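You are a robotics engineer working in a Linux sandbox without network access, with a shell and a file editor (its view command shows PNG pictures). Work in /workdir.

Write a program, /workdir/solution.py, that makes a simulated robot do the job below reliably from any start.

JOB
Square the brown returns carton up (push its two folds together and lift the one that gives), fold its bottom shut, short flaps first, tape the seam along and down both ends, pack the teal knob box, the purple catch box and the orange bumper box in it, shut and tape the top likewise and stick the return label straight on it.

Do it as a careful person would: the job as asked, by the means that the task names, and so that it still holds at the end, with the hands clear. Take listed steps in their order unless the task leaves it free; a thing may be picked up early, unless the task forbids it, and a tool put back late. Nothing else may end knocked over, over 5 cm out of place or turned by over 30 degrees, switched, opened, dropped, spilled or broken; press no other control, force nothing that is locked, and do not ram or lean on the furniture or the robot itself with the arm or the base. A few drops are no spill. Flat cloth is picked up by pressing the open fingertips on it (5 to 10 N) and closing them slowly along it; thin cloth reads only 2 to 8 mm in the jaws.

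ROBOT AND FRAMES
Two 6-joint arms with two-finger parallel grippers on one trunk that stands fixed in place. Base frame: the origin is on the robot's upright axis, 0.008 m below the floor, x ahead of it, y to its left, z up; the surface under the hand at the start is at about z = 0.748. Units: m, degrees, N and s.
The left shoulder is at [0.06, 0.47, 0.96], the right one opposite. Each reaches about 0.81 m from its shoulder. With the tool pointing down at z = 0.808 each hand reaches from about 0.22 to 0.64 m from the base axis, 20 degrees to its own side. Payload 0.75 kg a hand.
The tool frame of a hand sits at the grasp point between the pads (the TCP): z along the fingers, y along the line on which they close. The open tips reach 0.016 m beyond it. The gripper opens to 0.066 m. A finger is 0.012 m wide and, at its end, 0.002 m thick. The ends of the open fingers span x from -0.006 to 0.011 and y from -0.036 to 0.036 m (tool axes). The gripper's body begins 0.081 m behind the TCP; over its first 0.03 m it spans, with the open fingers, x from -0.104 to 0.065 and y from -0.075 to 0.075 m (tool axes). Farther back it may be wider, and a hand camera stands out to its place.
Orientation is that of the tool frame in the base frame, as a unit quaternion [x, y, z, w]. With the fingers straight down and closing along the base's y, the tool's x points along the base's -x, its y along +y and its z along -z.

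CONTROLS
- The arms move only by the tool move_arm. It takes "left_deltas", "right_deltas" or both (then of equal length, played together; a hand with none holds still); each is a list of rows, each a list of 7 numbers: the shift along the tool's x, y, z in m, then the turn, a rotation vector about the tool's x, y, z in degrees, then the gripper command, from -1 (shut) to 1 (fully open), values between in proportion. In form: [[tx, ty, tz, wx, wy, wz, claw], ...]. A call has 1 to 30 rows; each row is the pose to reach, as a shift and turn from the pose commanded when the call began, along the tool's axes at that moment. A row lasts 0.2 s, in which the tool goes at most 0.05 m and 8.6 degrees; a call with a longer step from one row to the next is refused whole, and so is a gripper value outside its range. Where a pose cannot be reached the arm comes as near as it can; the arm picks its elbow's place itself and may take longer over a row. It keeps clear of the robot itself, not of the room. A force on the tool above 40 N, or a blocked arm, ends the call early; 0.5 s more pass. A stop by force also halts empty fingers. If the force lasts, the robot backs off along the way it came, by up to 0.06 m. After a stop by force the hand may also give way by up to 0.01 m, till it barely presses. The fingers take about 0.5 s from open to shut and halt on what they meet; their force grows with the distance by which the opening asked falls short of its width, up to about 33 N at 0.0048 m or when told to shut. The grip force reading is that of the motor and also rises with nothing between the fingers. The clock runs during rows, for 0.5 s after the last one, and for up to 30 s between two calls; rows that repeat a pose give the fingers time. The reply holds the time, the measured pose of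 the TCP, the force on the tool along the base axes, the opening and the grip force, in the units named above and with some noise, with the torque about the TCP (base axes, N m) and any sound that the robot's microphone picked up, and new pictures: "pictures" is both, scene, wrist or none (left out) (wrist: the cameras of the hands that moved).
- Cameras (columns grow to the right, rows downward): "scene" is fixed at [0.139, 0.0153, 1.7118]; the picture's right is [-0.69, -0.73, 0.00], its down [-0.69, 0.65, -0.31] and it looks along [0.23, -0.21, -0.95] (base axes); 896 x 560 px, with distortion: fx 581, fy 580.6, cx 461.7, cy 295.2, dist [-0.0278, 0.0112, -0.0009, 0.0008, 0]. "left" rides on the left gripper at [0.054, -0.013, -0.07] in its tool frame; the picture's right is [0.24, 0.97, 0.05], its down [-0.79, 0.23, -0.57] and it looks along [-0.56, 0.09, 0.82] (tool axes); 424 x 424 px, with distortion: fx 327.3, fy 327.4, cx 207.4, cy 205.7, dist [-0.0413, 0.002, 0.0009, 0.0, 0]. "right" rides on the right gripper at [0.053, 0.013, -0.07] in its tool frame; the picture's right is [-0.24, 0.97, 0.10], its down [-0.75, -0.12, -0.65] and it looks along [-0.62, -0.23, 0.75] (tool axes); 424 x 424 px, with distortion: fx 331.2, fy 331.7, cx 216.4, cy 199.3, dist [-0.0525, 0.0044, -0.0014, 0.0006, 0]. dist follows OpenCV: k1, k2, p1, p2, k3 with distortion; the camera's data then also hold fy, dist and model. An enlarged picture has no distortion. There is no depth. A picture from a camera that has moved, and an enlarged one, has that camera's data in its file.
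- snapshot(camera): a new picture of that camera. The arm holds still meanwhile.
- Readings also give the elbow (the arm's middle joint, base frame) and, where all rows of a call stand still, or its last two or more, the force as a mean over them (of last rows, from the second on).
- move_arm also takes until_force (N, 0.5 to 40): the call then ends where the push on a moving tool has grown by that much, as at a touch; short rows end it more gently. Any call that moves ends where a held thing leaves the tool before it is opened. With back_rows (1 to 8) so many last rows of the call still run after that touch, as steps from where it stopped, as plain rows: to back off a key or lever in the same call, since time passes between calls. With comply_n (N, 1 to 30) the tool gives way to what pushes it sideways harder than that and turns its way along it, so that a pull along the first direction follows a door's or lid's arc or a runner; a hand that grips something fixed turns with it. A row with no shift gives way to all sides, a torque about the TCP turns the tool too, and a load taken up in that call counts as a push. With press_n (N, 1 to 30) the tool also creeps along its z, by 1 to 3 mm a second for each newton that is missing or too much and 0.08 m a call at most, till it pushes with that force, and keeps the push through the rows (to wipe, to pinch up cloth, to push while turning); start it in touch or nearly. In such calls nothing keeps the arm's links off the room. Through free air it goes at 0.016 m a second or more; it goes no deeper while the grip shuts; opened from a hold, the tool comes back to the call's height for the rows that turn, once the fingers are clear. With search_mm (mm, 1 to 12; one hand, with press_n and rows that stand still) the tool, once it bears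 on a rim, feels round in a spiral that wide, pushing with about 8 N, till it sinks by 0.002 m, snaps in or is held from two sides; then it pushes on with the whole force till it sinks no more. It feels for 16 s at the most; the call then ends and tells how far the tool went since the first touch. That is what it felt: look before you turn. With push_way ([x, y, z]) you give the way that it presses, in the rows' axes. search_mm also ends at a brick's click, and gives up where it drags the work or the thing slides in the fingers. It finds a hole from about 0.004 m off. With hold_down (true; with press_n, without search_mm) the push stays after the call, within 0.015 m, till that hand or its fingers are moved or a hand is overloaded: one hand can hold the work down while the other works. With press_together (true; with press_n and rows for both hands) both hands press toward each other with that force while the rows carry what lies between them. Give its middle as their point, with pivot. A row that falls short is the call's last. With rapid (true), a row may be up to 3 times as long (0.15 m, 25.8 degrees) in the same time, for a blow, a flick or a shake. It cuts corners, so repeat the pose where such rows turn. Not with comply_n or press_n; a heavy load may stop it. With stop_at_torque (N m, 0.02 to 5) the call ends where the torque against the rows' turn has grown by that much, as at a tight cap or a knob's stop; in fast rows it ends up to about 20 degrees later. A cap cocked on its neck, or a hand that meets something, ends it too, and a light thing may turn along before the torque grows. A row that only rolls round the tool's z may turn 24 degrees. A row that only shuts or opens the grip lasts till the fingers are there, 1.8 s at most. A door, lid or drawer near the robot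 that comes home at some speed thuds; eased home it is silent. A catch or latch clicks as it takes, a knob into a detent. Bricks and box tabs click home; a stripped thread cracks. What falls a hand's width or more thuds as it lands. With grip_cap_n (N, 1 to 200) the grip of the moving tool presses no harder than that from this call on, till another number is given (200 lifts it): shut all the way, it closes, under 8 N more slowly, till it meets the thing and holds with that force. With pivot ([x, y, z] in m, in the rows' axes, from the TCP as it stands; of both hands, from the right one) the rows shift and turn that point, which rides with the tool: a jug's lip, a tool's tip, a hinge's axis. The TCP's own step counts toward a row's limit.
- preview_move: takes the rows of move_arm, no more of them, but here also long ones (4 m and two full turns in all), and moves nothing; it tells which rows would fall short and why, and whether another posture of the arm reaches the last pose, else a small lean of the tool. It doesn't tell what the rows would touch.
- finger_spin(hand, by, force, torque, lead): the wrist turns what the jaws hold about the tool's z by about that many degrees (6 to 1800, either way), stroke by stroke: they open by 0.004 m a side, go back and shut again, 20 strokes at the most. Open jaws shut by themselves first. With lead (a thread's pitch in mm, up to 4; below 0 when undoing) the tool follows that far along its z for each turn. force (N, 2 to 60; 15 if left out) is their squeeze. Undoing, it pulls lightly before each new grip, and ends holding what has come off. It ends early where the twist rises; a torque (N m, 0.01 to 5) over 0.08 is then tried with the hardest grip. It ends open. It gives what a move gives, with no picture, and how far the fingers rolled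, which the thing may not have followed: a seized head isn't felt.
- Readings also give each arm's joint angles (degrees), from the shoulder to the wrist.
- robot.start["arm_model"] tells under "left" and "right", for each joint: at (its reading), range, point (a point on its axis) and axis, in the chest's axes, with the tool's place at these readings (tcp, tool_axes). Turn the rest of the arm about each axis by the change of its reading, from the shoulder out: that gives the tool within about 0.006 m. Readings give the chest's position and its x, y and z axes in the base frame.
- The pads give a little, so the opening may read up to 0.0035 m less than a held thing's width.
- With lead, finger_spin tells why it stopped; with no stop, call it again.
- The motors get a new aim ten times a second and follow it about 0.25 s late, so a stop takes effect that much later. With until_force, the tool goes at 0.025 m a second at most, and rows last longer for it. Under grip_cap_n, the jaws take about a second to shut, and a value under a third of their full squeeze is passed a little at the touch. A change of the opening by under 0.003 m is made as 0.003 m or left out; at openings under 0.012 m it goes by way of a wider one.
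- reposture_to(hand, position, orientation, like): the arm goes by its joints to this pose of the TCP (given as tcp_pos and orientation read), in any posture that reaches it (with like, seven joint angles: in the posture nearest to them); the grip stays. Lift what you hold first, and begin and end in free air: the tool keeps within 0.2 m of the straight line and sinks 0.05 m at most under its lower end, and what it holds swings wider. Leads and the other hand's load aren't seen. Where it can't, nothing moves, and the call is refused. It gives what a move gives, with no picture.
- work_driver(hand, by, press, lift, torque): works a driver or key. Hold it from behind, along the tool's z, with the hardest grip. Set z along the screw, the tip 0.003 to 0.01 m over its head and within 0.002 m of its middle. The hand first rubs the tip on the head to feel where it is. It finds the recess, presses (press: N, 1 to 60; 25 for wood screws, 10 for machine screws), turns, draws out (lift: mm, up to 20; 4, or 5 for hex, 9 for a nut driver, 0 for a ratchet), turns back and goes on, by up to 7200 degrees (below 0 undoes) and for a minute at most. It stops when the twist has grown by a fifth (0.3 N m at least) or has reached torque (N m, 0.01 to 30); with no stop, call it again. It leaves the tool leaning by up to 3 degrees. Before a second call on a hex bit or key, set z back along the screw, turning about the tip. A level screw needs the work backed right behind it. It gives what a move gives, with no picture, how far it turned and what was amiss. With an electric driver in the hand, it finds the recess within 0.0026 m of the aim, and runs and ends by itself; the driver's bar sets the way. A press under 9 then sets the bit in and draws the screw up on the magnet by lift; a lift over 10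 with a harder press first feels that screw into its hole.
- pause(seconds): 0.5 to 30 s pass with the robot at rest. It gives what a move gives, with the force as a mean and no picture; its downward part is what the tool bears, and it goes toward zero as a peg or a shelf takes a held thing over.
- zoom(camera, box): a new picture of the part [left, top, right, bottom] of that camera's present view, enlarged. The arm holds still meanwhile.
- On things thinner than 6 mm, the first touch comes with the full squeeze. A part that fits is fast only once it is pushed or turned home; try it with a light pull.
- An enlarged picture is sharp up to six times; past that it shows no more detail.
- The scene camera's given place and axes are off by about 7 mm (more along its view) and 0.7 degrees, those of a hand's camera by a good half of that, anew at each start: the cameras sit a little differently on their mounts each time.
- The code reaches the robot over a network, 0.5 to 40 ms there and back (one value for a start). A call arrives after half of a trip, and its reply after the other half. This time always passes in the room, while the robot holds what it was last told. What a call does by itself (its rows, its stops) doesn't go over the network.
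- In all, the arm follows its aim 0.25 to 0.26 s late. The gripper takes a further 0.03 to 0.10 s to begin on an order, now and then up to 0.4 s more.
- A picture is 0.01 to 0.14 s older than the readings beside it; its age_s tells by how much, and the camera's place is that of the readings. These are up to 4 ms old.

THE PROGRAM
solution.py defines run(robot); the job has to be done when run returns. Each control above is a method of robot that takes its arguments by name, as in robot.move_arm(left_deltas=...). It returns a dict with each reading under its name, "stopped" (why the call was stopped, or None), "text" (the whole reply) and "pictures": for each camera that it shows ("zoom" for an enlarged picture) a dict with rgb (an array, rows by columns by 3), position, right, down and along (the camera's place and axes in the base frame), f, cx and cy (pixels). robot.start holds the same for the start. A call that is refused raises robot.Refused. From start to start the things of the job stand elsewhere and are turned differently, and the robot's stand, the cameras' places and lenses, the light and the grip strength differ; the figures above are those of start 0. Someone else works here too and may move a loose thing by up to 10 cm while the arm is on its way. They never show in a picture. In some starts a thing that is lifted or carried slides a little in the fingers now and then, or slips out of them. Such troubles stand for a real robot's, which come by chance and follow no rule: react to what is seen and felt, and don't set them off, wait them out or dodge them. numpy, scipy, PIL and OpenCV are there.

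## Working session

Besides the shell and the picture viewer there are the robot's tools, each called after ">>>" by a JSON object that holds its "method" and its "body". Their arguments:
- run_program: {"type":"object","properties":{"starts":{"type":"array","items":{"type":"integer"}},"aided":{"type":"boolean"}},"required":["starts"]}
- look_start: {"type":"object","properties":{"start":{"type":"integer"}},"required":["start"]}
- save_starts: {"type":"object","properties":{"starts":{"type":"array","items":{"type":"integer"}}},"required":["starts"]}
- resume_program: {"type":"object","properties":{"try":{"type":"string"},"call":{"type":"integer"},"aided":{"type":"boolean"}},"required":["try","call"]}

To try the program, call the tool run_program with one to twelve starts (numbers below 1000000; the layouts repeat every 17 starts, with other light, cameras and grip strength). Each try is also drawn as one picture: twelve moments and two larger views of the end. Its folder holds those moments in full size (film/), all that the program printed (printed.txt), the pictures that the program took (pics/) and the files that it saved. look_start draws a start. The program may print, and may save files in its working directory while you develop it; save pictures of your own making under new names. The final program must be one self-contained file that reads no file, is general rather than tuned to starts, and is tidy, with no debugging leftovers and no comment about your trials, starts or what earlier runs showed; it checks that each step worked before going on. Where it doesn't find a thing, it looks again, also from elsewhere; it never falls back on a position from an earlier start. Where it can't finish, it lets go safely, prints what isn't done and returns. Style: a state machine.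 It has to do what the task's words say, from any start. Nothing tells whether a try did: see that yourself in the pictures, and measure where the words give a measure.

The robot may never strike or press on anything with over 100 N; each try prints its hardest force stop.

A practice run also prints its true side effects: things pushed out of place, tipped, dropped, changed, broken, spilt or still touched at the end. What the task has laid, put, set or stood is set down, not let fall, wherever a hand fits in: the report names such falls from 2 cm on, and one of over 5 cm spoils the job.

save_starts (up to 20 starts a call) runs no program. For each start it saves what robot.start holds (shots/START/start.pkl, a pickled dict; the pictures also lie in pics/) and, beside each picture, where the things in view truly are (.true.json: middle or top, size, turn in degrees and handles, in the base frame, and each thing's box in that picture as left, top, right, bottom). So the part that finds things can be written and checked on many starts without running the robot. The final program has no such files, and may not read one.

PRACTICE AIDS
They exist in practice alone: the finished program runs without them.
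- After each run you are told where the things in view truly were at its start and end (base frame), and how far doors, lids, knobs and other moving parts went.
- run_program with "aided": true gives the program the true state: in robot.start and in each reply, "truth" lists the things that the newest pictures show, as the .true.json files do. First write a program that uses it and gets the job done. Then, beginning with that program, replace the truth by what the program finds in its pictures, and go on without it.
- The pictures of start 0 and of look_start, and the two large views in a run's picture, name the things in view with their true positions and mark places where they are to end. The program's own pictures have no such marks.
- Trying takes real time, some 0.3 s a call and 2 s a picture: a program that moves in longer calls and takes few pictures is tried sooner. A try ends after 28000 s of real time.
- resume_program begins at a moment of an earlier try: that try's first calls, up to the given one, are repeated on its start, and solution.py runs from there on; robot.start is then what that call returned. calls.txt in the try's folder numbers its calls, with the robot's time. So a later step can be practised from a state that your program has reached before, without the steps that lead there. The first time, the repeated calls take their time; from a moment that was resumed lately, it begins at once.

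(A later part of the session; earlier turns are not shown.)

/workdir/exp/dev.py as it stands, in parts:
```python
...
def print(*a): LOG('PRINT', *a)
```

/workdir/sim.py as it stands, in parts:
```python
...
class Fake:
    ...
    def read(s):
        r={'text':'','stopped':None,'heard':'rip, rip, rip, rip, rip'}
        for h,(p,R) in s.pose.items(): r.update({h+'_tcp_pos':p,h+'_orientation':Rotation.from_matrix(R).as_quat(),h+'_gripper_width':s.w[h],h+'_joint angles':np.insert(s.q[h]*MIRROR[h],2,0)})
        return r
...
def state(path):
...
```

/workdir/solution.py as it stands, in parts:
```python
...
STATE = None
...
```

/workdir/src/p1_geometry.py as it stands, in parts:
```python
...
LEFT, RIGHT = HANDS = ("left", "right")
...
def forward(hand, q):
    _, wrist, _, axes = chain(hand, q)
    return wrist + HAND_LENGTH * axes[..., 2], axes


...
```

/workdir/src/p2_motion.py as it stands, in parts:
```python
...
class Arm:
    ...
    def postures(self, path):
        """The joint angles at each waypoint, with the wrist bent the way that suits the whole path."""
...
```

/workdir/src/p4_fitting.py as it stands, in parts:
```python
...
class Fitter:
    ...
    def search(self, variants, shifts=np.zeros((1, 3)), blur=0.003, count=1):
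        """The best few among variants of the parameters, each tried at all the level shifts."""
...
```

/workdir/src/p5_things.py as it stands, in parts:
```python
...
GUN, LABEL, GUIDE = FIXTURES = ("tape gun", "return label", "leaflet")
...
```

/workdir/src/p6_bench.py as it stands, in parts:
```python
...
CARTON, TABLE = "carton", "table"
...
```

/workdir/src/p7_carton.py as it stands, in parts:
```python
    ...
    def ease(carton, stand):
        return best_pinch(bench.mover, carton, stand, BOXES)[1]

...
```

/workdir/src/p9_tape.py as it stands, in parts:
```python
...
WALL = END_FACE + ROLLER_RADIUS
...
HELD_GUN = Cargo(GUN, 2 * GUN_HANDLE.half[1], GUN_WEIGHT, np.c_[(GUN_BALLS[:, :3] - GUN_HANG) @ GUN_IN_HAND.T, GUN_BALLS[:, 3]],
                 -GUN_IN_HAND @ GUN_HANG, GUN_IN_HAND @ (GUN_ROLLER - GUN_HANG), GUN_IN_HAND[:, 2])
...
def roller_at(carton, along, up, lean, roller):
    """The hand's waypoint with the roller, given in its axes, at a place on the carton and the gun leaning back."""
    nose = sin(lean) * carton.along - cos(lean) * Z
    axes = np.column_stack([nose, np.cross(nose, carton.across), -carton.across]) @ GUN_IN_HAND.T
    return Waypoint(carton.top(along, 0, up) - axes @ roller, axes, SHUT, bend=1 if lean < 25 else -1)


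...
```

View /workdir/v/a.jpg

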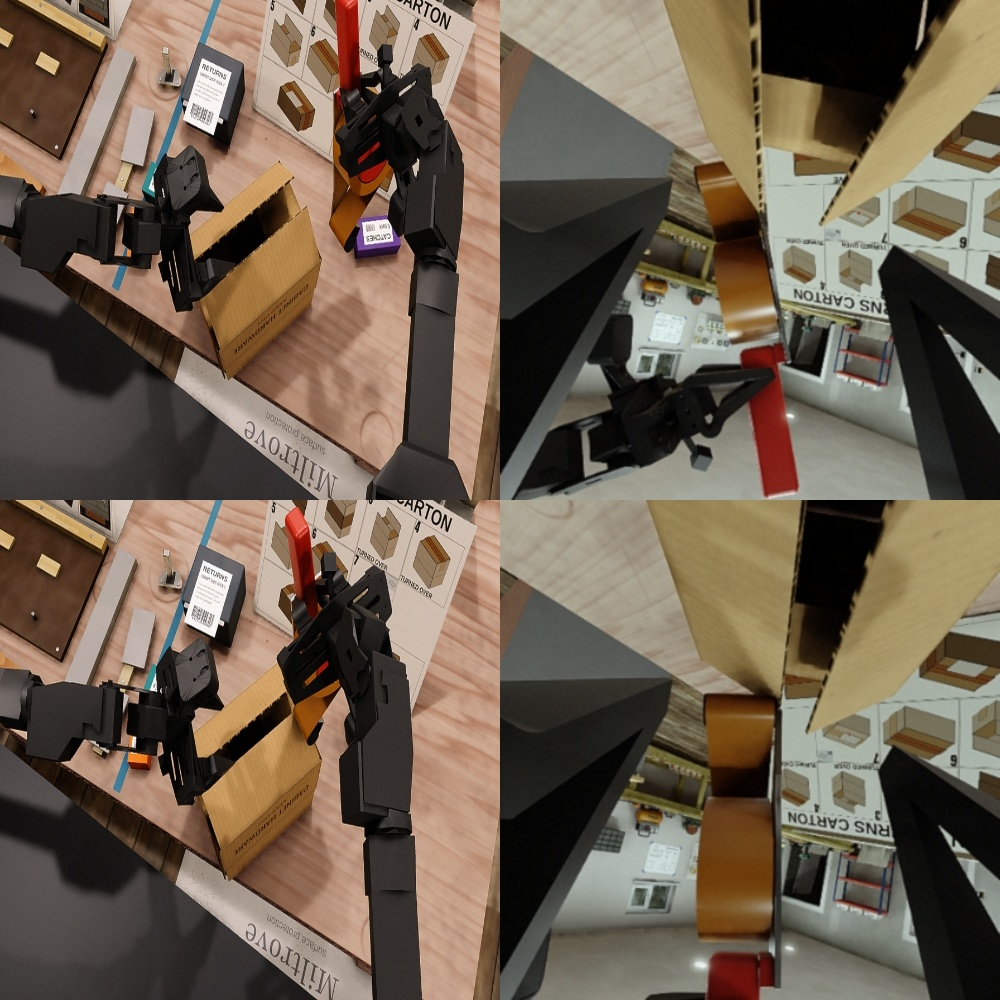

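```bash
cd /workdir && cat > /tmp/a.py <<'E'
import re,json
from off import *
for d in sorted(glob.glob('runs/08[079]_*')):
    K={}
    for l in open(d+'/kp.txt'):
        r=json.loads(l)
        if r[0]=='right': K[r[-1]]=r
    o=[];last=None;prev=''
    for l in open(d+'/log.txt'):
        if m:=re.match(r'\[(\d+) \d+\] ==== STATE (\w+)',l):
            if prev=='TAKE_GUN' and m[2]=='TAPE':
                n=int(m[1]); k=max(x for x in K if x<=n)
                p,ax=forward(RIGHT,np.array(K[k][2])); o.append(f"| p{math.degrees(math.asin(-ax[2,2])):.0f}"); last=1
            prev=m[2]
        if m:=re.search(r'\] gun \((\S+) (\S+) \S+\) (\S+)',l): o.append(f'sw{float(m[2]):.0f}({float(m[3]):.2f})'); last=1
        if last and (m:=re.search(r'ROL \S+ d (\S+) lean\S+ (t\d+) w(\S+)',l)): o.append(m[1]+m[2]); last=None
    print(d[5:],*o)
E
PYTHONPATH=. python3 /tmp/a.py; cat src/p2_motion.py
```

```text
# ---------------------------------------------------------------- motion

ROW_TIME = 0.2
JOINT_STEP = vec(5, 4.5, 6, 10, 8, 10)  # degrees per row through free air
SAFE_GAP = 0.03
MOST_LAG = 0.045  # a hand that trails its command by much more counts as blocked
NOUGHT = np.zeros(3)
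OPEN, SHUT = 1.0, -1.0

# Where a hand's fingertips are to be, how it is turned, its claw, the force that it exerts and,
# where that matters, the sign of its wrist's bend.
Waypoint = namedtuple("Waypoint", "place axes claw force bend", defaults=[NOUGHT, 0])

# What a hand holds: its name, width and weight and, in the hand's axes, its covering balls, its centre
# of mass, the point with which it presses and a direction that must not come to point downward.
Cargo = namedtuple("Cargo", "name width weight balls centre nose upside", defaults=[NOUGHT] * 3)
EMPTY = Cargo(None, 0, 0, NO_BALLS)


def require(condition, trouble):
    if not condition:
        raise Setback(trouble)


def moved(waypoint, by):
    """The waypoint shifted and relieved of its force."""
    return Waypoint(waypoint.place + by, waypoint.axes, waypoint.claw)


def line(start, end, count):
    """Evenly spaced waypoints after `start` and up to `end`."""
    shares = np.arange(1, count + 1)[:, None] / count
    turns = start.axes @ to_matrix(shares * to_vector(start.axes.T @ end.axes))
    return [Waypoint(start.place + share * (end.place - start.place), axes, end.claw,
                     start.force + share * (end.force - start.force)) for share, axes in zip(shares, turns)]


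def rows_needed(start, end, speed):
    return math.ceil(max(np.linalg.norm(end.place - start.place) / (speed * ROW_TIME),
                         np.linalg.norm(end.force - start.force) / 2, angle_between(start.axes, end.axes) / 6, 1))


def rows_apart(q, other_q):
    return np.linalg.norm((q - other_q) / JOINT_STEP, axis=-1)


def joint_line(start, end):
    return np.linspace(start, end, int(2 * rows_apart(start, end)) + 2)


def claw_for(opening):
    return min(opening / 0.033 - 1, OPEN)


class Arm:
    """One arm: its calibration, what it was last told and what it holds."""

    def __init__(self, hand):
        self.hand = hand
        self.offset = np.zeros(6)  # true joint angles less the read ones
        self.mount = np.zeros(6)  # shift and turn of its camera from the stated place
        self.sense = np.zeros(6)  # the way each joint last moved
        self.claw, self.force = OPEN, NOUGHT
        self.cargo = EMPTY
        self.q = None  # true joint angles that it is meant to have
        self.sent = None  # TCP pose that the robot holds as its command

    @property
    def pose(self):
        return forward(self.hand, self.q)

    @property
    def waypoint(self):
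        return Waypoint(*self.pose, self.claw, self.force)

    def nose(self, q):
        place, axes = forward(self.hand, q)
        return place + axes @ self.cargo.nose

    def margin(self, q):
        """Degrees left to the nearest joint limit."""
        read = q - self.offset
        return np.minimum(read - JOINT_LOW, JOINT_HIGH - read).min(-1)

    def follow(self, q, path):
        """The joint angles at each of some closely spaced waypoints, going on from q."""
        return [q := nearest(inverse(self.hand, waypoint.place, waypoint.axes), q) for waypoint in path]

    def postures(self, path):
        """The joint angles at each waypoint, with the wrist bent the way that suits the whole path."""
        q = [inverse(self.hand, path[0].place, path[0].axes)]
        for start, end in zip(path, path[1:]):
            q += self.follow(q[-1], [end])
            if abs(q[-1][3] - q[-2][3]) > 30 or q[-1][4] * q[-2][4] < 0:
                q[-1] = self.follow(q[-2], line(start, end, rows_needed(start, end, 0.07)))[-1]
        q = np.array(q)
        other = other_wrist(q[0]) + (q - q[0]) * (1, 1, 1, 1, -1, 1)
        if path[0].bend:
            return q if path[0].bend > 0 else other
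        return max(q, other, key=lambda way: min(self.margin(way).min(), 30) - abs(way[0] - self.q).sum() / 60)

    def ready_for(self, path):
        """Whether the arm is at the start of a path, with its wrist bent the right way."""
        place, axes = self.pose
        return (np.linalg.norm(path[0].place - place) < 0.02 and angle_between(path[0].axes, axes) < 12
                and abs(self.postures(path)[0] - self.q).max() < 90)

    def balls(self, q=None, claw=None):
        return arm_balls(self.hand, self.q if q is None else q,
                         self.claw if claw is None else claw, self.cargo.balls)

    def strained(self):
        """The joint angles to aim at, so that the soft joints bear the cargo and exert the force."""
        place, axes = self.pose
        return (self.q + deflection(self.hand, self.q, place + axes @ self.cargo.centre, self.cargo.weight * Z)
                + deflection(self.hand, self.q, self.nose(self.q), self.force))

    def rows(self, steps):
        """Rows for move_arm that bring the arm truly to each (q, claw, force) in turn."""
        origin, origin_axes = self.sent
        rows = []
        for step in steps:
            before = self.strained()
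            self.q, self.claw, self.force = step
            self.sense = np.clip(self.sense + (self.strained() - before) / 0.3, -1, 1)
            place, axes = forward(self.hand, self.strained() + friction_lead(self.q, self.sense) - self.offset)
            last, last_axes = self.sent
            place, axes = self.sent = (last + limited(place - TIPS_PAST_TCP * axes[:, 2] - last, 0.049),
                                       last_axes @ to_matrix(limited(to_vector(last_axes.T @ axes), 8.5)))
            rows.append([float(v) for v in (*(place - origin) @ origin_axes, *to_vector(origin_axes.T @ axes), self.claw)])
        return rows


class Mover:
    """Moves both arms, along straight lines or on planned paths round the known obstacles."""

    def __init__(self, robot):
        self.robot = robot
        self.reading = robot.start
        self.arms = {hand: Arm(hand) for hand in HANDS}
        self.obstacles = {"shoulder plate": [SHOULDER_PLATE]}
        self.sounds = []

    def read_pose(self, hand):
        axes = Rotation.from_quat(self.reading[hand + "_orientation"]).as_matrix()
        return vec(*self.reading[hand + "_tcp_pos"]), axes

    def read_joints(self, hand):
        place, axes = self.read_pose(hand)
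        return nearest(inverse(hand, place + TIPS_PAST_TCP * axes[:, 2], axes),
                       MIRROR[hand] * np.delete(self.reading[hand + "_joint angles"], 2))

    def true_joints(self, hand):
        return self.read_joints(hand) + self.arms[hand].offset

    def true_pose(self, hand):
        return forward(hand, self.true_joints(hand))

    def error(self, hand):
        """How far the fingertips, or the nose of what they hold, are from where they are meant to be."""
        arm = self.arms[hand]
        return arm.nose(self.true_joints(hand)) - arm.nose(arm.q)

    def closing_in(self):
        """How much nearer to each other the hands are than their waypoints."""
        return (self.error(LEFT) - self.error(RIGHT)) @ unit(self.arms[RIGHT].pose[0] - self.arms[LEFT].pose[0])

    def opening(self, hand):
        return self.reading[hand + "_gripper_width"]

    def empty(self, hands):
        return [hand for hand in hands if self.arms[hand].cargo is EMPTY]

    def holding(self, hand):
        width = self.arms[hand].cargo.width
        return width - min(0.006, 0.7 * width) <= self.opening(hand) < max(width + 0.006, 0.02)

    def check_hold(self, hand):
        require(self.holding(hand), f"the {self.arms[hand].cargo.name} is not in the fingers")

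    def adopt(self, hand):
        """Takes the measured pose as the commanded one, as the robot does after a stop."""
        arm = self.arms[hand]
        arm.sent, arm.q = self.read_pose(hand), self.true_joints(hand)
        arm.sense, arm.force = np.zeros(6), NOUGHT

    def anchor(self, hand):
        """Commands the present pose outright, so that later rows have a known origin."""
        for _ in range(4):
            self.adopt(hand)
            try:
                self.reading = self.robot.reposture_to(
                    hand=hand, position=list(self.reading[hand + "_tcp_pos"]),
                    orientation=list(self.reading[hand + "_orientation"]), like=list(self.reading[hand + "_joint angles"]))
                return
            except self.robot.Refused:  # the hand is too near the robot's body
                away = (0.008 * (X + Z) @ self.read_pose(hand)[1]).tolist()
                self.reading = self.robot.move_arm(**{hand + "_deltas": [[*away, 0, 0, 0, self.arms[hand].claw]] * 2})

    def play(self, steps, hold=1, tries=3, **options):
        """Plays a list of (q, claw, force) for each hand named, one row apiece."""
        length = max(map(len, steps.values())) + hold
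        steps = {hand: s + s[-1:] * (length - len(s)) for hand, s in steps.items()}
        for first in range(0, length, 30):
            rows = {hand + "_deltas": self.arms[hand].rows(s[first:first + 30]) for hand, s in steps.items()}
            self.reading = self.robot.move_arm(**rows, **options)
            self.sounds += str(self.reading.get("heard") or "").replace(",", " ").split()
            if self.reading["stopped"]:
                for hand in steps:
                    self.adopt(hand)
                raise Setback(f"the move was stopped: {self.reading['stopped']}")
            if short := re.search(r"out of reach.*?row (\d+)", self.reading["text"]):
                return self.play_on({hand: s[min(first + int(short[1]), length - 1):] for hand, s in steps.items()}, tries - 1)
        for hand in steps:
            self.arms[hand].q = nearest(self.arms[hand].q, self.true_joints(hand))

    def play_on(self, steps, tries):
        """Takes up the steps that were left when a row fell short."""
        for hand in steps:
            self.anchor(hand)
        if tries and all(rows_apart(self.arms[hand].q, s[0][0]) < 8 for hand, s in steps.items()):
            self.play({hand: [(q, *s[0][1:]) for q in joint_line(self.arms[hand].q, s[0][0])] + s
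                       for hand, s in steps.items()}, 0, tries)
        else:
            require(all(np.linalg.norm(forward(hand, s[-1][0])[0] - self.arms[hand].pose[0]) < 0.012
                        for hand, s in steps.items()), "a move fell short")

    def go(self, speed=0.12, hold=1, **paths):
        """Takes each hand named along straight lines through its waypoints, in step."""
        lines = {hand: [self.arms[hand].waypoint] for hand in paths}
        for ends in zip(*paths.values()):
            count = max(rows_needed(lines[hand][-1], end, speed) for hand, end in zip(paths, ends))
            for hand, end in zip(paths, ends):
                lines[hand] += line(lines[hand][-1], end, count)
        joints = {hand: np.array(self.arms[hand].follow(self.arms[hand].q, lines[hand])) for hand in paths}
        splits = np.ceil(np.max([abs(np.diff(q, axis=0)).max(1) for q in joints.values()], axis=0) / 10 + 1e-6)
        steps = {}
        for hand, q in joints.items():
            margins = self.arms[hand].margin(q)
            if margins.min() < min(margins[0] - 0.5, 0):
                LOG("reach", hand, q[margins.argmin()], margins.argmin(), len(q))
                raise Setback(f"a move is beyond the {hand} arm's reach")
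            steps[hand] = [(part, waypoint.claw, waypoint.force)
                           for start, end, waypoint, split in zip(q, q[1:], lines[hand][1:], splits)
                           for part in np.linspace(start, end, int(split) + 1)[1:]]
        self.play(steps, hold)

    def shift(self, speed=0.12, hold=1, **shifts):
        self.go(speed, hold, **{hand: [moved(self.arms[hand].waypoint, by)] for hand, by in shifts.items()})

    def let_down(self, hands):
        """Lowers hands until what they hold rests on something."""
        for _ in range(30):
            starts = {hand: self.arms[hand].waypoint for hand in hands}
            self.go(0.06, **{hand: [start._replace(place=start.place - 0.01 * Z)] for hand, start in starts.items()})
            if np.mean([self.error(hand)[2] for hand in hands]) > 0.007:
                break
        for hand in hands:
            self.arms[hand].cargo = EMPTY

    def change_wrist(self, hand, path):
        """Goes to the start of a path through the straight wrist, the cargo's nose taking the shortest way."""
        arm = self.arms[hand]
        route = joint_line(arm.q, arm.postures(path)[0])
        for q, target in zip(route, np.linspace(arm.nose(route[0]), arm.nose(route[-1]), len(route))):
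            q[:3] = least_squares(lambda upper: arm.nose(np.r_[upper, q[3:]]) - target, q[:3]).x
        self.play({hand: [(q, arm.claw, NOUGHT) for q in route]})

    def grip(self, hand, claw, hold=3, **options):
        self.play({hand: [(self.arms[hand].q, claw, self.arms[hand].force)]}, hold, **options)

    def wait(self, seconds):
        self.reading = self.robot.pause(seconds=seconds)

    def clearance(self, hand, q, claw=None, ignore=(), other_q=None):
        """Least gap to the obstacles, and to the other arm unless "arm" is to be ignored."""
        centres, radii = self.arms[hand].balls(q, claw)
        gaps = [(distance_to(slab, centres) - radii).min(-1)
                for name, slabs in self.obstacles.items() if name not in ignore for slab in slabs]
        column = Slab(SHOULDER[hand] - 0.06 * Z, np.eye(3), vec(0.06, 0.06, 0.1))
        gaps.append((distance_to(column, centres) - radii)[..., :-12].min(-1))
        if "arm" not in ignore:
            others, other_radii = self.arms[LEFT if hand == RIGHT else RIGHT].balls(other_q)
            apart = np.linalg.norm(centres[..., None, :] - others[..., None, :, :], axis=-1)
            gaps.append((apart - radii[:, None] - other_radii).min((-1, -2)))
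        return np.min(gaps, axis=0)

    def ease(self, hand, path, ignore=()):
        """How easily a hand passes through waypoints: 1 with ample room, below 0 not at all."""
        q = self.arms[hand].postures(path)
        gaps = self.clearance(hand, q, max(waypoint.claw for waypoint in path), ("arm", *ignore))
        return min((self.arms[hand].margin(q).min() - 1) / 8, (q[:, 2].min() - 48) / 12,
                   0.45 + abs(q[:, 4]).min() / 50, gaps.min() / 0.015, 1)

    def plan(self, hand, goal, claw, other_q):
        """Joint angles, row by row, of a free route: random trees grown from both ends, then pulled taut."""
        arm = self.arms[hand]
        ends = np.array([arm.q, goal])
        end_gaps = self.clearance(hand, ends, claw, other_q=other_q) - 0.004
        random = np.random.default_rng(0)

        def reached(start, end):
            way = joint_line(start, end)
            wanted = np.minimum((end_gaps + 0.004 * rows_apart(way[:, None], ends)).min(1), SAFE_GAP)
            free = self.clearance(hand, way, claw, other_q=other_q) > wanted
            free &= (forward(hand, way)[1] @ arm.cargo.upside)[:, 2] > -0.2
            return end if free.all() else way[max(free.argmin() - 2, 0)]

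        def extend(tree, target):
            route = min(tree, key=lambda route: rows_apart(route[-1], target))
            tree.append(route + [reached(route[-1], target)])
            return tree[-1][-1]

        trees, target = ([[arm.q]], [[goal]]), goal
        for attempt in range(1, 500):
            meeting = extend(trees[1 - attempt % 2], target)
            if extend(trees[attempt % 2], meeting) is meeting:
                break
            spread = min(1 + attempt / 8, 7)
            target = arm.q + np.clip(random.uniform(-0.3, 1.3), 0, 1) * (goal - arm.q)
            target += random.normal(size=6) * random.uniform(0, spread) * JOINT_STEP
            target[1] -= random.uniform(0, 8 * spread)
            target = target.clip(JOINT_LOW + 8, JOINT_HIGH - 8)
        else:
            raise Setback(f"there is no free path for the {hand} arm")
        corners = trees[0][-1] + trees[1][-1][-2::-1]
        route = np.vstack([joint_line(a, b) for a, b in zip(corners, corners[1:])])
        for _ in range(60 * (attempt > 1)):
            first, last = np.sort(random.integers(-4, len(route) + 4, 2)).clip(0, len(route) - 1)
            if (reached(route[first], route[last]) == route[last]).all():
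                route = np.vstack([route[:first], joint_line(route[first], route[last]), route[last + 1:]])
        return self.paced(hand, route)

    @staticmethod
    def paced(hand, q):
        """Spreads rows over a path in joint space, easing in and out."""
        places, axes = forward(hand, q)
        effort = np.max([np.linalg.norm(np.diff(places, axis=0), axis=1) / 0.036,
                         [angle_between(a, b) / 6.5 for a, b in zip(axes, axes[1:])],
                         abs(np.diff(q, axis=0) / JOINT_STEP).max(1)], axis=0)
        done = np.r_[0, np.cumsum(effort + 1e-9)]
        pace = np.r_[0.4, np.ones(math.ceil(done[-1]) - 1), 0.5, 0.2]
        marks = np.cumsum(pace) / pace.sum() * done[-1]
        return np.column_stack([np.interp(marks, done, joint) for joint in q.T])

    def travel(self, hold=1, **paths):
        """Takes each hand named to the start of its path on a free route; both at once where that is safe."""
        routes = {}
        for hand, path in paths.items():
            arm = self.arms[hand]
            goal = arm.postures(path)[0]
            if arm.margin(goal) < 0:
                LOG("reach", hand, goal)
                raise Setback(f"a place is beyond the {hand} arm's reach")
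            other_q = next(iter(routes.values()))[-1] if routes else None
            routes[hand] = self.plan(hand, goal, max(path[0].claw, arm.claw), other_q)
        steps = {hand: [(q, paths[hand][0].claw, NOUGHT) for q in route] for hand, route in routes.items()}
        if len(routes) == 2:
            rows = np.arange(max(map(len, routes.values())))
            left, right = (routes[hand].take(rows, axis=0, mode="clip") for hand in HANDS)
            gaps = self.clearance(LEFT, left, ignore=self.obstacles, other_q=right)
            if gaps.min() < min(SAFE_GAP, gaps[0], gaps[-1]):
                first = next(iter(paths))
                self.play({first: steps.pop(first)}, 0)
        if steps:
            self.play(steps, hold)

Traceback (most recent call last):
  File "/tmp/a.py", line 2, in <module>
    from off import *
  File "/workdir/off.py", line 2, in <module>
    for _f in sorted(glob.glob('/workdir/src/p[0-9]*.py')): exec(compile(open(_f).read(),_f,'exec'))
                                                            ~~~~^^^^^^^^^^^^^^^^^^^^^^^^^^^^^^^^^^^^
  File "/workdir/src/p1_geometry.py", line 14, in <module>
    import cv2
ModuleNotFoundError: No module named 'cv2'
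```

```bash
cd /workdir && python3 - < /tmp/a.py; python3 ed.py GUN_SHAPE 2>/dev/null | head -5; grep -n "GUN\|ROLLER" src/p5_things.py
```

```text
080_start0 | p54 [20,8,1]t92
080_start10 | p56 [22,1,-3]t90
080_start13 | p53 [20,4,-2]t90
080_start14 | p54 [27,8,4]t92 | p56 [32,0,-2]t88
080_start7 | p55 [27,7,-3]t90 | p56 [29,2,-2]t89
080_start8 | p55 [24,4,-1]t90 | p55 [23,7,-1]t91
087_start1 | p53 sw3(0.37) [22,14,1]t92 | p53 sw3(0.36) [27,14,-2]t92
087_start11
087_start2 | p54 sw2(0.34) [28,12,0]t93 | p55 sw1(0.41) [30,3,-6]t90
087_start4 | p54 sw2(0.48) [24,17,4]t93 | p54 sw2(0.49) [23,12,3]t93
087_start6
087_start9 | p53 sw4(0.34) [24,17,5]t94 | p53 sw-0(0.37) [25,0,2]t91
089_start204 | p55 sw1(0.45) [28,-7,-4]t89 | p55 sw2(0.44) [1,5,3]t92 | p55 sw1(0.45) [6,-4,3]t90 | p54 sw1(0.39) [27,6,-2]t92
089_start209 | p54 sw-0(0.47) [21,3,3]t90
089_start210 | p62 sw-9(0.45) [24,-19,3]t80 | p62 sw1(0.49) [26,9,-4]t90
089_start211 | p56 sw-0(0.39) [26,2,-1]t90
089_start215 | p54 sw3(0.47) [32,7,-1]t94 sw7(0.55) [6,22,0]t96 | p54 sw3(0.48) [29,9,-2]t92 | p54 sw1(0.42) [22,5,-3]t90
089_start216 | p75 sw4(0.02) [26,-59,17]t67 sw-11(0.36) [-1,-32,7]t78 | p76 sw0(0.37) [21,7,0]t90 | p75 sw3(-0.02) [30,-55,13]t68 sw-11(0.10) [3,-58,14]t69 sw-10(0.11) sw-10(0.10) sw-10(0.08)
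089_start220 | p77 sw-5(0.34) [28,-5,6]t87 | p77 sw2(0.43) [-10,5,-5]t92 | p77 sw2(0.43) [-12,3,-4]t92 | p77 sw1(0.44) [-9,3,-3]t91 | p77 sw2(0.43) [-12,3,-4]t92
14:GUN_HALF_THICKNESS = 0.029
15:GUN_HANDLE = Slab(vec(-0.093, -0.017, 0), np.eye(3), vec(0.06, 0.011, 0.015))
16:GUN_ROLL, GUN_ROLLER = vec(0.036, 0.009, 0), vec(0.141, -0.051, 0)
17:ROLL_RADIUS, ROLLER_RADIUS = 0.054, 0.012
45:    parts = [slab_outline(GUN_HANDLE, (16, 3, 4))]
47:        parts += [ring_outline(GUN_ROLL + 0.024 * side, ROLL_RADIUS, 36),
48:                  ring_outline(GUN_ROLL + 0.0255 * side, 0.038, 28),
49:                  ring_outline(GUN_ROLLER + 0.026 * side, ROLLER_RADIUS, 16)]
50:    for centre, radius, half in ((GUN_ROLL, ROLL_RADIUS, 0.024), (GUN_ROLLER, ROLLER_RADIUS, 0.026)):
56:GUN_SHAPE = gun_shape()
157:GUN, LABEL, GUIDE = FIXTURES = ("tape gun", "return label", "leaflet")
164:        Thing(GUN, rigid(assemble([GUN_SHAPE], GUN_HALF_THICKNESS * Z)), 0.052, range(-90, 91, 2), enough=0.26),
```

```bash
cd /workdir && ./TT '089*220'; for d in runs/089_start2{04,09,10,11,15,16,20}; do echo $d; grep -A6 "ROL \[-1[2-4]" $d/log.txt | grep "ROL\|rips" | sed 's/ | .*//; s/^\[\([0-9]*\) [0-9]*\] T \[[-0-9,]*\]/\1/; s/^\[[0-9 ]*\] rips/r/' | tr '\n' ';' | sed 's/\(r [0-9]\);/\1\n/g' | head -5; done
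```

```text
089_220@212 FW -47>6,8 w23.4 r4; fs 96>26,4 r0; fs 96>29,5 r2; ns 24>-105,8 r7; NW -12>-56,17 w22.3 r0; NW -13>-56,14 w22.7 r0; s bare[33] 
089_220@322 NW -15>-57,-1 w22.3 r0; NW -13>-57,-2 w22.7 r0; bare[33] 
089_220@389 NW -14>-56,-2 w22.3 r0; NW -11>-58,-4 w22.7 r0; bare[33] 
089_220@457 NW -13>-57,1 w22.3 r0; NW -11>-59,0 w22.3 r1; s bare[3] 
089_220@524 NW -15>-56,-4 w22.3 r0; NW -10>-56,-4 w22.7 r0; bare[3]runs/089_start204
263 [3,-5,4] ROL [-125,-18,-19] d [-4,-18,-19] lean52 t91 w23.0;265 [3,-4,3] ROL [-127,-19,-65] d [-4,-18,-21] lean53 t90 w23.0;r 0
275 [5,-5,6] ROL [-127,-17,-20] d [-5,-15,-21] lean52 t91 w23.0;277 [6,-5,4] ROL [-126,-15,-67] d [-3,-14,-21] lean53 t90 w23.0;r 0
370 [0,-4,1] ROL [-125,-9,-18] d [-7,0,-7] lean54 t92 w22.2;372 [0,-4,3] ROL [-124,-11,-60] d [-9,-3,-9] lean54 t92 w22.5;r 3
719 [-6,2,-6] ROL [-128,-9,-6] d [1,-1,0] lean46 t93 w21.7;r 7
725 [-1,-2,11] ROL [-126,-4,-21] d [-7,2,-10] lean55 t93 w22.2;727 [-2,0,11] ROL [-126,0,-66] d [-8,4,-11] lean54 t93 w22.2;r 4
runs/089_start209
303 [-3,1,-6] ROL [-127,-5,-7] d [-1,-8,4] lean47 t92 w21.8;r 8
312 [-3,0,9] ROL [-125,-8,-18] d [-13,-11,-7] lean53 t92 w22.4;314 [-4,0,12] ROL [-124,-7,-60] d [-14,-9,-9] lean53 t92 w22.7;r 3
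runs/089_start210
229 [-5,0,2] ROL [-125,12,-17] d [-12,-15,-7] lean54 t87 w22.3;231 [-4,-2,3] ROL [-126,4,-63] d [-17,-23,-11] lean53 t88 w22.9;r 3
540 [-7,-1,5] ROL [-125,-4,-19] d [-6,0,-9] lean55 t91 w22.3;542 [-6,1,6] ROL [-126,-1,-67] d [-9,-1,-12] lean53 t92 w22.5;r 4
runs/089_start211
279 [-23,7,-1] ROL [-127,-1,-11] d [1,0,3] lean56 t93 w21.8;281 [-13,1,2] ROL [-133,-2,-49] d [-23,0,4] lean56 t93 w21.8;r 3
runs/089_start215
285 [-9,-1,6] ROL [-126,-14,-1] d [-14,6,4] lean59 t98 w22.4;287 [-11,-1,4] ROL [-128,-22,-51] d [-17,1,5] lean59 t96 w22.1;r 4
620 [-11,4,13] ROL [-126,-13,-10] d [2,-5,1] lean57 t98 w22.4;622 [-12,7,14] ROL [-128,-12,-56] d [-1,-6,-2] lean56 t99 w22.4;r 4
runs/089_start216
299 [-3,-1,1] ROL [-128,-6,-15] d [-11,-41,-7] lean52 t84 w22.4;301 [-2,-2,3] ROL [-129,-13,-58] d [-17,-46,-10] lean51 t83 w22.9;r 3
runs/089_start220
267 [-4,-2,1] ROL [-126,16,-12] d [-12,5,-2] lean54 t90 w22.3;269 [-2,-3,4] ROL [-125,17,-56] d [-16,6,-7] lean53 t90 w22.7;r 0
278 [9,-7,3] ROL [-126,14,-13] d [-17,6,-8] lean54 t90 w22.7;280 [9,-7,2] ROL [-125,14,-56] d [-15,5,-6] lean55 t89 w22.7;r 0
335 [1,-5,0] ROL [-126,-2,-15] d [-10,5,-5] lean54 t92 w22.3;337 [1,-4,3] ROL [-127,-1,-57] d [-13,4,-7] lean54 t92 w22.7;r 0
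346 [6,-7,2] ROL [-127,-6,-13] d [-13,4,-8] lean54 t92 w22.7;348 [7,-6,2] ROL [-127,-2,-57] d [-13,5,-8] lean55 t91 w22.7;r 0
403 [1,-3,1] ROL [-126,-4,-14] d [-12,3,-4] lean54 t92 w22.3;405 [1,-3,4] ROL [-127,-2,-56] d [-16,4,-8] lean53 t92 w22.7;r 0
```

```bash
cd /workdir && cat > /tmp/b.py <<'E'
import re,glob
for d in sorted(glob.glob('runs/08[79]_*')):
    R=[];o=[]
    for l in open(d+'/log.txt'):
        if m:=re.search(r'\] (\[\S+\]) ROL (\S+) d (\S+) lean(\S+) (\S+) w(\S+)',l): R.append((eval(m[2]),int(m[4]),m[6],eval(m[3])))
        if (m:=re.search(r'\] rips (\d+)',l)) and len(R)>1:
            a,b=R[-2:]
            if a[0][0]>118: o.append(f"x{a[0][0]}>{b[0][0]} z{a[0][2]}>{b[0][2]} y{a[0][1]} L{a[1]}>{b[1]} w{a[2]}>{b[2]} r{m[1]};")
    if '216' not in d:
        for x in o: print(d[5:].replace('start',''),x)
E
python3 /tmp/b.py; W=130 ./F 220 222 250 | grep -v "rip'"
```

```text
087_1 x125>128 z-51>-8 y-1 L5>7 w23.2>23.2 r3;
087_1 x127>127 z-55>-11 y-1 L6>8 w23.7>23.7 r5;
087_2 x126>126 z-52>-10 y3 L5>6 w23.7>23.7 r1;
087_2 x127>126 z-57>-10 y2 L5>7 w23.5>23.5 r3;
087_2 x127>127 z-58>-14 y1 L6>8 w23.7>23.9 r2;
087_4 x127>122 z-51>0 y1 L6>8 w23.1>23.1 r4;
087_4 x124>124 z-50>-7 y1 L6>8 w23.1>23.1 r3;
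087_9 x126>120 z-47>6 y-2 L5>7 w23.1>23.1 r4;
087_9 x125>126 z-52>-6 y3 L6>8 w23.3>23.5 r4;
089_204 x128>125 z-55>-12 y-8 L5>6 w23.0>23.0 r2;
089_204 x126>124 z-56>-10 y2 L6>7 w23.5>23.5 r4;
089_209 x126>125 z-52>-4 y3 L4>7 w23.0>23.0 r3;
089_210 x127>127 z-51>-3 y6 L6>9 w22.9>22.9 r3;
089_210 x127>127 z-59>-10 y3 L6>8 w23.2>23.2 r3;
089_211 x127>124 z-55>-8 y1 L6>8 w23.0>23.3 r3;
089_215 x126>125 z-56>-8 y-3 L6>7 w23.8>23.8 r0;
089_215 x127>126 z-57>-12 y2 L6>8 w23.5>23.8 r1;
089_215 x123>125 z-56>-12 y4 L2>3 w24.0>23.0 r1;
089_215 x126>126 z-61>-17 y8 L3>3 w24.0>23.0 r1;
089_220 x127>120 z-47>6 y5 L5>6 w23.4>23.4 r4;
222   bear (-.001 -.001 .018)
223 T [-1,2,1] [-8,4,5] ROL [127,5,-47] d [28,-5,6] lean5 t87 w23.4 | BB=90 FB=90 LB=93 LW=90 RB=93 [.343 -.232 .858] y-38
225 T [-1,2,1] [-10,7,11] ROL [120,8,6] d [27,-6,7] lean6 t87 w23.4 | BB=90 FB=90 LB=93 LW=90 RB=93 [.343 -.232 .858] y-38
226 rips 4
229   bear (-.007 -.008 0)
230   bear (-.002 -.008 .004)
231 T [-1,2,1] [-4,-4,-3] ROL [96,4,12] d [3,-5,8] lean8 t86 w22 | BB=90 FB=90 LB=93 LW=90 RB=93 [.343 -.232 .858] y-38 
233 T [-1,2,1] [-1,-3,-3] ROL [26,4,13] d [1,-6,9] lean8 t86 w21.6 | BB=90 FB=90 FT=5 LB=93 LW=90 RB=93 [.343 -.232 .858] y-
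234 rips 0
237 carton (.388 -.170 -38 .729 90 92 92 85 92) .258 | BB=90 FB=90 FT=5 LB=93 LW=90 RB=93 [.343 -.232 .858] y-38
240   bear (-.008 -.007 0)
241   bear (-.002 -.008 0)
242 T [-1,2,1] [-3,-4,-4] ROL [96,3,12] d [2,-4,8] lean7 t86 w21.6 | BB=90 FB=90 LB=93 LW=90 RB=93 [.343 -.232 .858] y-38 
244 T [-1,2,1] [-1,-4,-3] ROL [29,5,13] d [2,-5,9] lean8 t85 w21.6 | BB=90 FB=90 FT=5 LB=93 LW=90 RB=93 [.343 -.232 .858] y-
245 rips 2
248   !! {'right hand out of reach approached as far as the arm can': "row 21 (row 21: the arm can't take that pose from thi
```

```bash
cd /workdir && ./TT '089*215'; W=170 ./F 215 205 240 | cut -c1-150; W=170 ./F 215 560 590 | grep "ROL\|rip\|bear" | cut -c1-150
```

```text
089_215@206 FW -56>-8,-2 w23.8 r0; FW -57>-12,2 w23.5 r1; 
089_215@246 fs 102>38,-7 r4; ns 37>-100,-5 r9; s NW -1>-51,-22 w22.4 r4; bare[] 
089_215@560 s ns 29>-106,-4 r8; s s NW -10>-56,-12 w22.4 r4; bare[0] 
089_215@663 FW -56>-12,5 w24.0 r1; FW -61>-17,10 w24.0 r1; s bare[]206 == TAPE
210 carton (.348 -.158 -32 .743 90 95 48 90 48) .18 | BB=46 FB=46 LB=88 LW=90 RB=93 [.31 -.226 .869] y-32
210 gun (.001 3 -.456) .468 -.0105
213 carton (.358 -.153 -38 .743 92 95 94 91 96) .232 | BB=90 FB=90 LB=90 LW=90 RB=93 [.309 -.227 .869] y-32
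216   bear (.000 -.002 .019)
217 T [-5,2,-1] [-11,9,4] ROL [126,-3,-56] d [32,7,-1] lean6 t94 w23.8 | BB=90 FB=90 LB=90 LW=90 RB=93 [.309 -.227 .869] y-32
219 T [-5,2,-1] [-10,9,4] ROL [125,-2,-8] d [33,8,0] lean7 t94 w23.8 | BB=90 FB=90 LB=90 LW=90 RB=93 [.309 -.227 .869] y-32
220 rips 0
223 carton (.357 -.154 -38 .743 95 95 93 91 97) .206 | BB=90 FB=90 LB=90 LW=90 RB=93 [.309 -.227 .869] y-32
226   bear (.001 -.000 .016)
227 T [-5,2,-1] [-9,7,5] ROL [127,2,-57] d [30,12,-3] lean6 t97 w23.5 | BB=90 FB=90 LB=91 LW=90 RB=93 [.309 -.227 .869] y-32
228  'rip'}
229 T [-5,2,-1] [-9,8,3] ROL [126,2,-12] d [32,13,-3] lean8 t96 w23.8 | BB=90 FB=90 LB=91 LW=90 RB=93 [.309 -.227 .869] y-32
230 rips 1
233  'rip'}
233   bear (-.008 -.006 .002)
234   bear (-.010 -.014 .002)
235   bear (-.002 -.020 .002)
236   bear (-.000 -.026 .002)
236 FAIL roll<tape_seam<tape ('the roller has missed its place on the carton')
237 T | BB=90 FB=90 LB=93 LW=90 RB=93 [.309 -.227 .869] y-32
237 == RECOVER

570  'rip'}
570   bear (.004 .001 .027)
571   bear (.002 -.002 .027)
572   bear (.004 .002 .027)
573   bear (.002 .001 .024)
574   bear (.002 -.000 .021)
575 T [-1,3,0] [-15,18,5] ROL [127,1,-56] d [29,9,-2] lean4 t92 w24 | BB=90 BT=91 FB=90 FT=90 LB=90 LT=94 LW=90 RB=90 RT=94 [.409 -.108 .794] y-34
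578 rips 1
584   bear (.004 .001 .027)
585   bear (.002 .000 .027)
586   bear (.004 -.000 .027)
587   bear (.002 .000 .027)
588   bear (.001 .000 .021)
```

```bash
cd /workdir && cat sim.py | head -40; cat exp/dev.py; cat > /tmp/c.py <<'E'
exec(open('sim.py').read())
for pk in ('089_start215/state_206','089_start220/state_212','089_start204/state_211','089_start216/state_210'):
    job=state('runs/'+pk+'.pkl'); m=job.mover; c=job.carton; a=m.arms[RIGHT]
    print(pk,c.params[:3])
    for st in [(WALL-.01,-.053,0),(WALL-.01,-.053,-10),(WALL-.01,-.053,-25),(WALL-.01,-.007,-10),(WALL-.01,-.007,-25),(-WALL,-.013,58),(-WALL,-.058,58),(-WALL,-.013,70),(-WALL,-.058,70),(-WALL,-.013,82),(-WALL,-.058,82)]:
        w=roller_at(c,*st,HELD_GUN.nose); q=a.postures([w])[0]; print(st[1:],q.round().astype(int),round(m.ease(RIGHT,[w],(CARTON,GUN,*BOXES)),2),end='; ')
    print()
E
python3 - < /tmp/c.py
```

```text
# offline kinematic stand-in: sim.bench(k) gives a Bench for layout k whose looks change nothing
exec(open('/workdir/off.py').read())
def DUMP(*a,**k): pass
def TRACE(*a,**k): pass
def SAVE(*a): pass
class Fake:
    Refused=type('Refused',(Exception,),{})
    def __init__(s):
        s.q={h:vec(-20*MIRROR[h][0],-35,125,0,80,0) for h in HANDS}; s.pose={h:forward(h,s.q[h]) for h in HANDS}; s.pose={h:(p-0.016*R[:,2],R) for h,(p,R) in s.pose.items()}; s.w={h:0.066 for h in HANDS}; s.t=0; s.warn=[]; s.mover=None; s.q3=180
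        s.start=dict(s.read(),pictures=pickle.load(open('/workdir/shots/0/start.pkl','rb'))['pictures'])
    def read(s):
        r={'text':'','stopped':None,'heard':'rip, rip, rip, rip, rip'}
        for h,(p,R) in s.pose.items(): r.update({h+'_tcp_pos':p,h+'_orientation':Rotation.from_matrix(R).as_quat(),h+'_gripper_width':s.w[h],h+'_joint angles':np.insert(s.q[h]*MIRROR[h],2,0)})
        return r
    def reposture_to(s,**k): return s.read()
    def pause(s,seconds): s.t+=seconds; return s.read()
    def move_arm(s,**k):
        for h in HANDS:
            p0,R0=s.pose[h]
            for row in k.get(h+'_deltas',[]):
                n=len(k[h+'_deltas']); p,R=p0+R0@row[:3],R0@to_matrix(row[3:6]); pp,RR=s.pose[h]
                if np.linalg.norm(p-pp)>0.05 or angle_between(R,RR)>8.6: s.warn.append(f'ROW {h} {np.linalg.norm(p-pp):.3f} {angle_between(R,RR):.1f}')
                s.pose[h]=p,R; s.w[h]=0.033*(row[6]+1); q=s.q[h]=nearest(inverse(h,p+0.016*R[:,2],R),s.q[h]); s.warn+=['LIMIT']*int(abs(q[3:]).max()>175.3 and 'LIMIT' not in s.warn); s.q3=min(s.q3,q[2])
        s.t+=0.5+0.2*n; g=s.mover.clearance(LEFT,s.mover.arms[LEFT].q,ignore=s.mover.obstacles)
        if g<0.005: s.warn.append(f'ARMS {g:.3f}')
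        return s.read()
EDGE={0:.2,1:.28,2:.22,3:.19,4:.196,5:.252,6:.184,7:.308,9:.19,10:.328,12:.256,15:.224}
def bench(k):
    L=pickle.load(open(f'/workdir/cache/lay{k}.pkl','rb')); r=Fake(); m=r.mover=Mover(r)
    for h in HANDS: m.anchor(h)
    b=Bench(m); g=globals(); g['table_height']=lambda P:L[FLAT][3]; g['table_edge']=lambda *a:L.get('edge') or EDGE[k]
    def find(t,*a):
        if t.params is None: t.params=L[t.name]
        return True
    Mover.holding=lambda *a:True; Thing.find=find; Carton.sighted=lambda c,*a,**k:(c,1); Mover.error=lambda *a:NOUGHT
    Eyes.wrist=Eyes.scene=Eyes.calibrate=lambda *a:None
    b.survey(); return b
LAYS=[k for k in range(17) if os.path.exists(f'/workdir/cache/lay{k}.pkl')]
def why(m,h,path,ignore=()):
    q=m.arms[h].postures(path); C,r=m.arms[h].balls(q,max(w.claw for w in path))
_sb = Job.set_back
def _sb2(job, state, e):
    LOG('FAIL', '<'.join(f.name for f in traceback.extract_tb(e.__traceback__)[:0:-1] if f.name not in ('play', '_play2', 'require')), repr(e)[:150]); job.bench.eyes.scene(vec(0.42, -0.15, 0.8), 0.4); LOG('T')
    if not isinstance(e, (Setback, job.mover.robot.Refused)): LOG(traceback.format_exc()[-400:]); return State.DONE
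    return _sb(job, state, e)
Job.set_back = _sb2
def run(robot):
    robot = Spy(robot)
    if STATE: tag, job = RESTORE(robot); state = State[tag]
    else: job, state = Job(robot), State.SURVEY
    for _ in range(170):
        SAVE(state.name, job)
        if state.name in (STOP, 'DONE'): break
        state = job.advance(state)
    LOG('TODO', job.to_do)
def print(*a): LOG('PRINT', *a)
089_start215/state_206 [  0.349  -0.159 -31.715]
(-0.053, 0) [ 17   0 103  47  45 114] 1; (-0.053, -10) [ 11   7  96  52  55 114] 1; (-0.053, -25) [  4  20  84  58  68 119] 1; (-0.007, -10) [ 11   6  88  48  61 122] 1; (-0.007, -25) [  4  19  77  55  73 126] 1; (-0.013, 58) [107  13 102 105 -76  48] 1; (-0.058, 58) [107  17 106 103 -74  56] 1; (-0.013, 70) [110  23  99 100 -83  47] 1; (-0.058, 70) [110  28 101  99 -82  54] 1; (-0.013, 82) [112  33  97  95 -89  46] 1; (-0.058, 82) [112  39  97  95 -88  52] 1; 
089_start220/state_212 [  0.39   -0.169 -38.403]
(-0.053, 0) [ 14   2 102  46  41 116] 1; (-0.053, -10) [  8  10  95  52  51 115] 1; (-0.053, -25) [  1  22  84  58  65 119] 1; (-0.007, -10) [  8   8  88  48  57 123] 1; (-0.007, -25) [  1  20  78  56  69 126] 1; (-0.013, 58) [ 99  19  97 105 -75  48] 1; (-0.058, 58) [ 99  23 100 103 -73  55] 1; (-0.013, 70) [102  28  93  99 -82  46] 1; (-0.058, 70) [102  33  95  98 -81  53] 1; (-0.013, 82) [104  38  90  95 -88  44] 1; (-0.058, 82) [104  44  90  94 -87  49] 0.47; 
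089_start204/state_211 [  0.333  -0.194 -32.004]
(-0.053, 0) [ 12  -5 108  48  49 110] 1; (-0.053, -10) [  6   3 100  53  59 111] 1; (-0.053, -25) [ -1  16  89  58  71 115] 1; (-0.007, -10) [  6   2  93  49  64 119] 1; (-0.007, -25) [ -1  15  82  56  76 123] 1; (-0.013, 58) [111   9 108 107 -79  50] 1; (-0.058, 58) [111  13 111 105 -77  58] 1; (-0.013, 70) [114  19 105 102 -86  50] 1; (-0.058, 70) [114  24 107 102 -84  57] 1; (-0.013, 82) [116  29 103  98 -91  48] 1; (-0.058, 82) [116  35 103  98 -91  55] 1; 
089_start216/state_210 [  0.367  -0.154 -33.178]
(-0.053, 0) [ 17   2 101  46  44 115] 1; (-0.053, -10) [ 11  10  93  52  54 116] 1; (-0.053, -25) [  4  22  81  58  68 120] 1; (-0.007, -10) [ 11   8  86  47  60 123] 1; (-0.007, -25) [  4  21  74  55  72 127] 1; (-0.013, 58) [104  15 100 105 -74  47] 1; (-0.058, 58) [104  19 103 102 -73  55] 1; (-0.013, 70) [107  25  97  99 -81  46] 1; (-0.058, 70) [107  30  99  98 -80  53] 1; (-0.013, 82) [109  34  94  94 -87  45] 1; (-0.058, 82) [109  40  94  94 -87  51] 1; 
```

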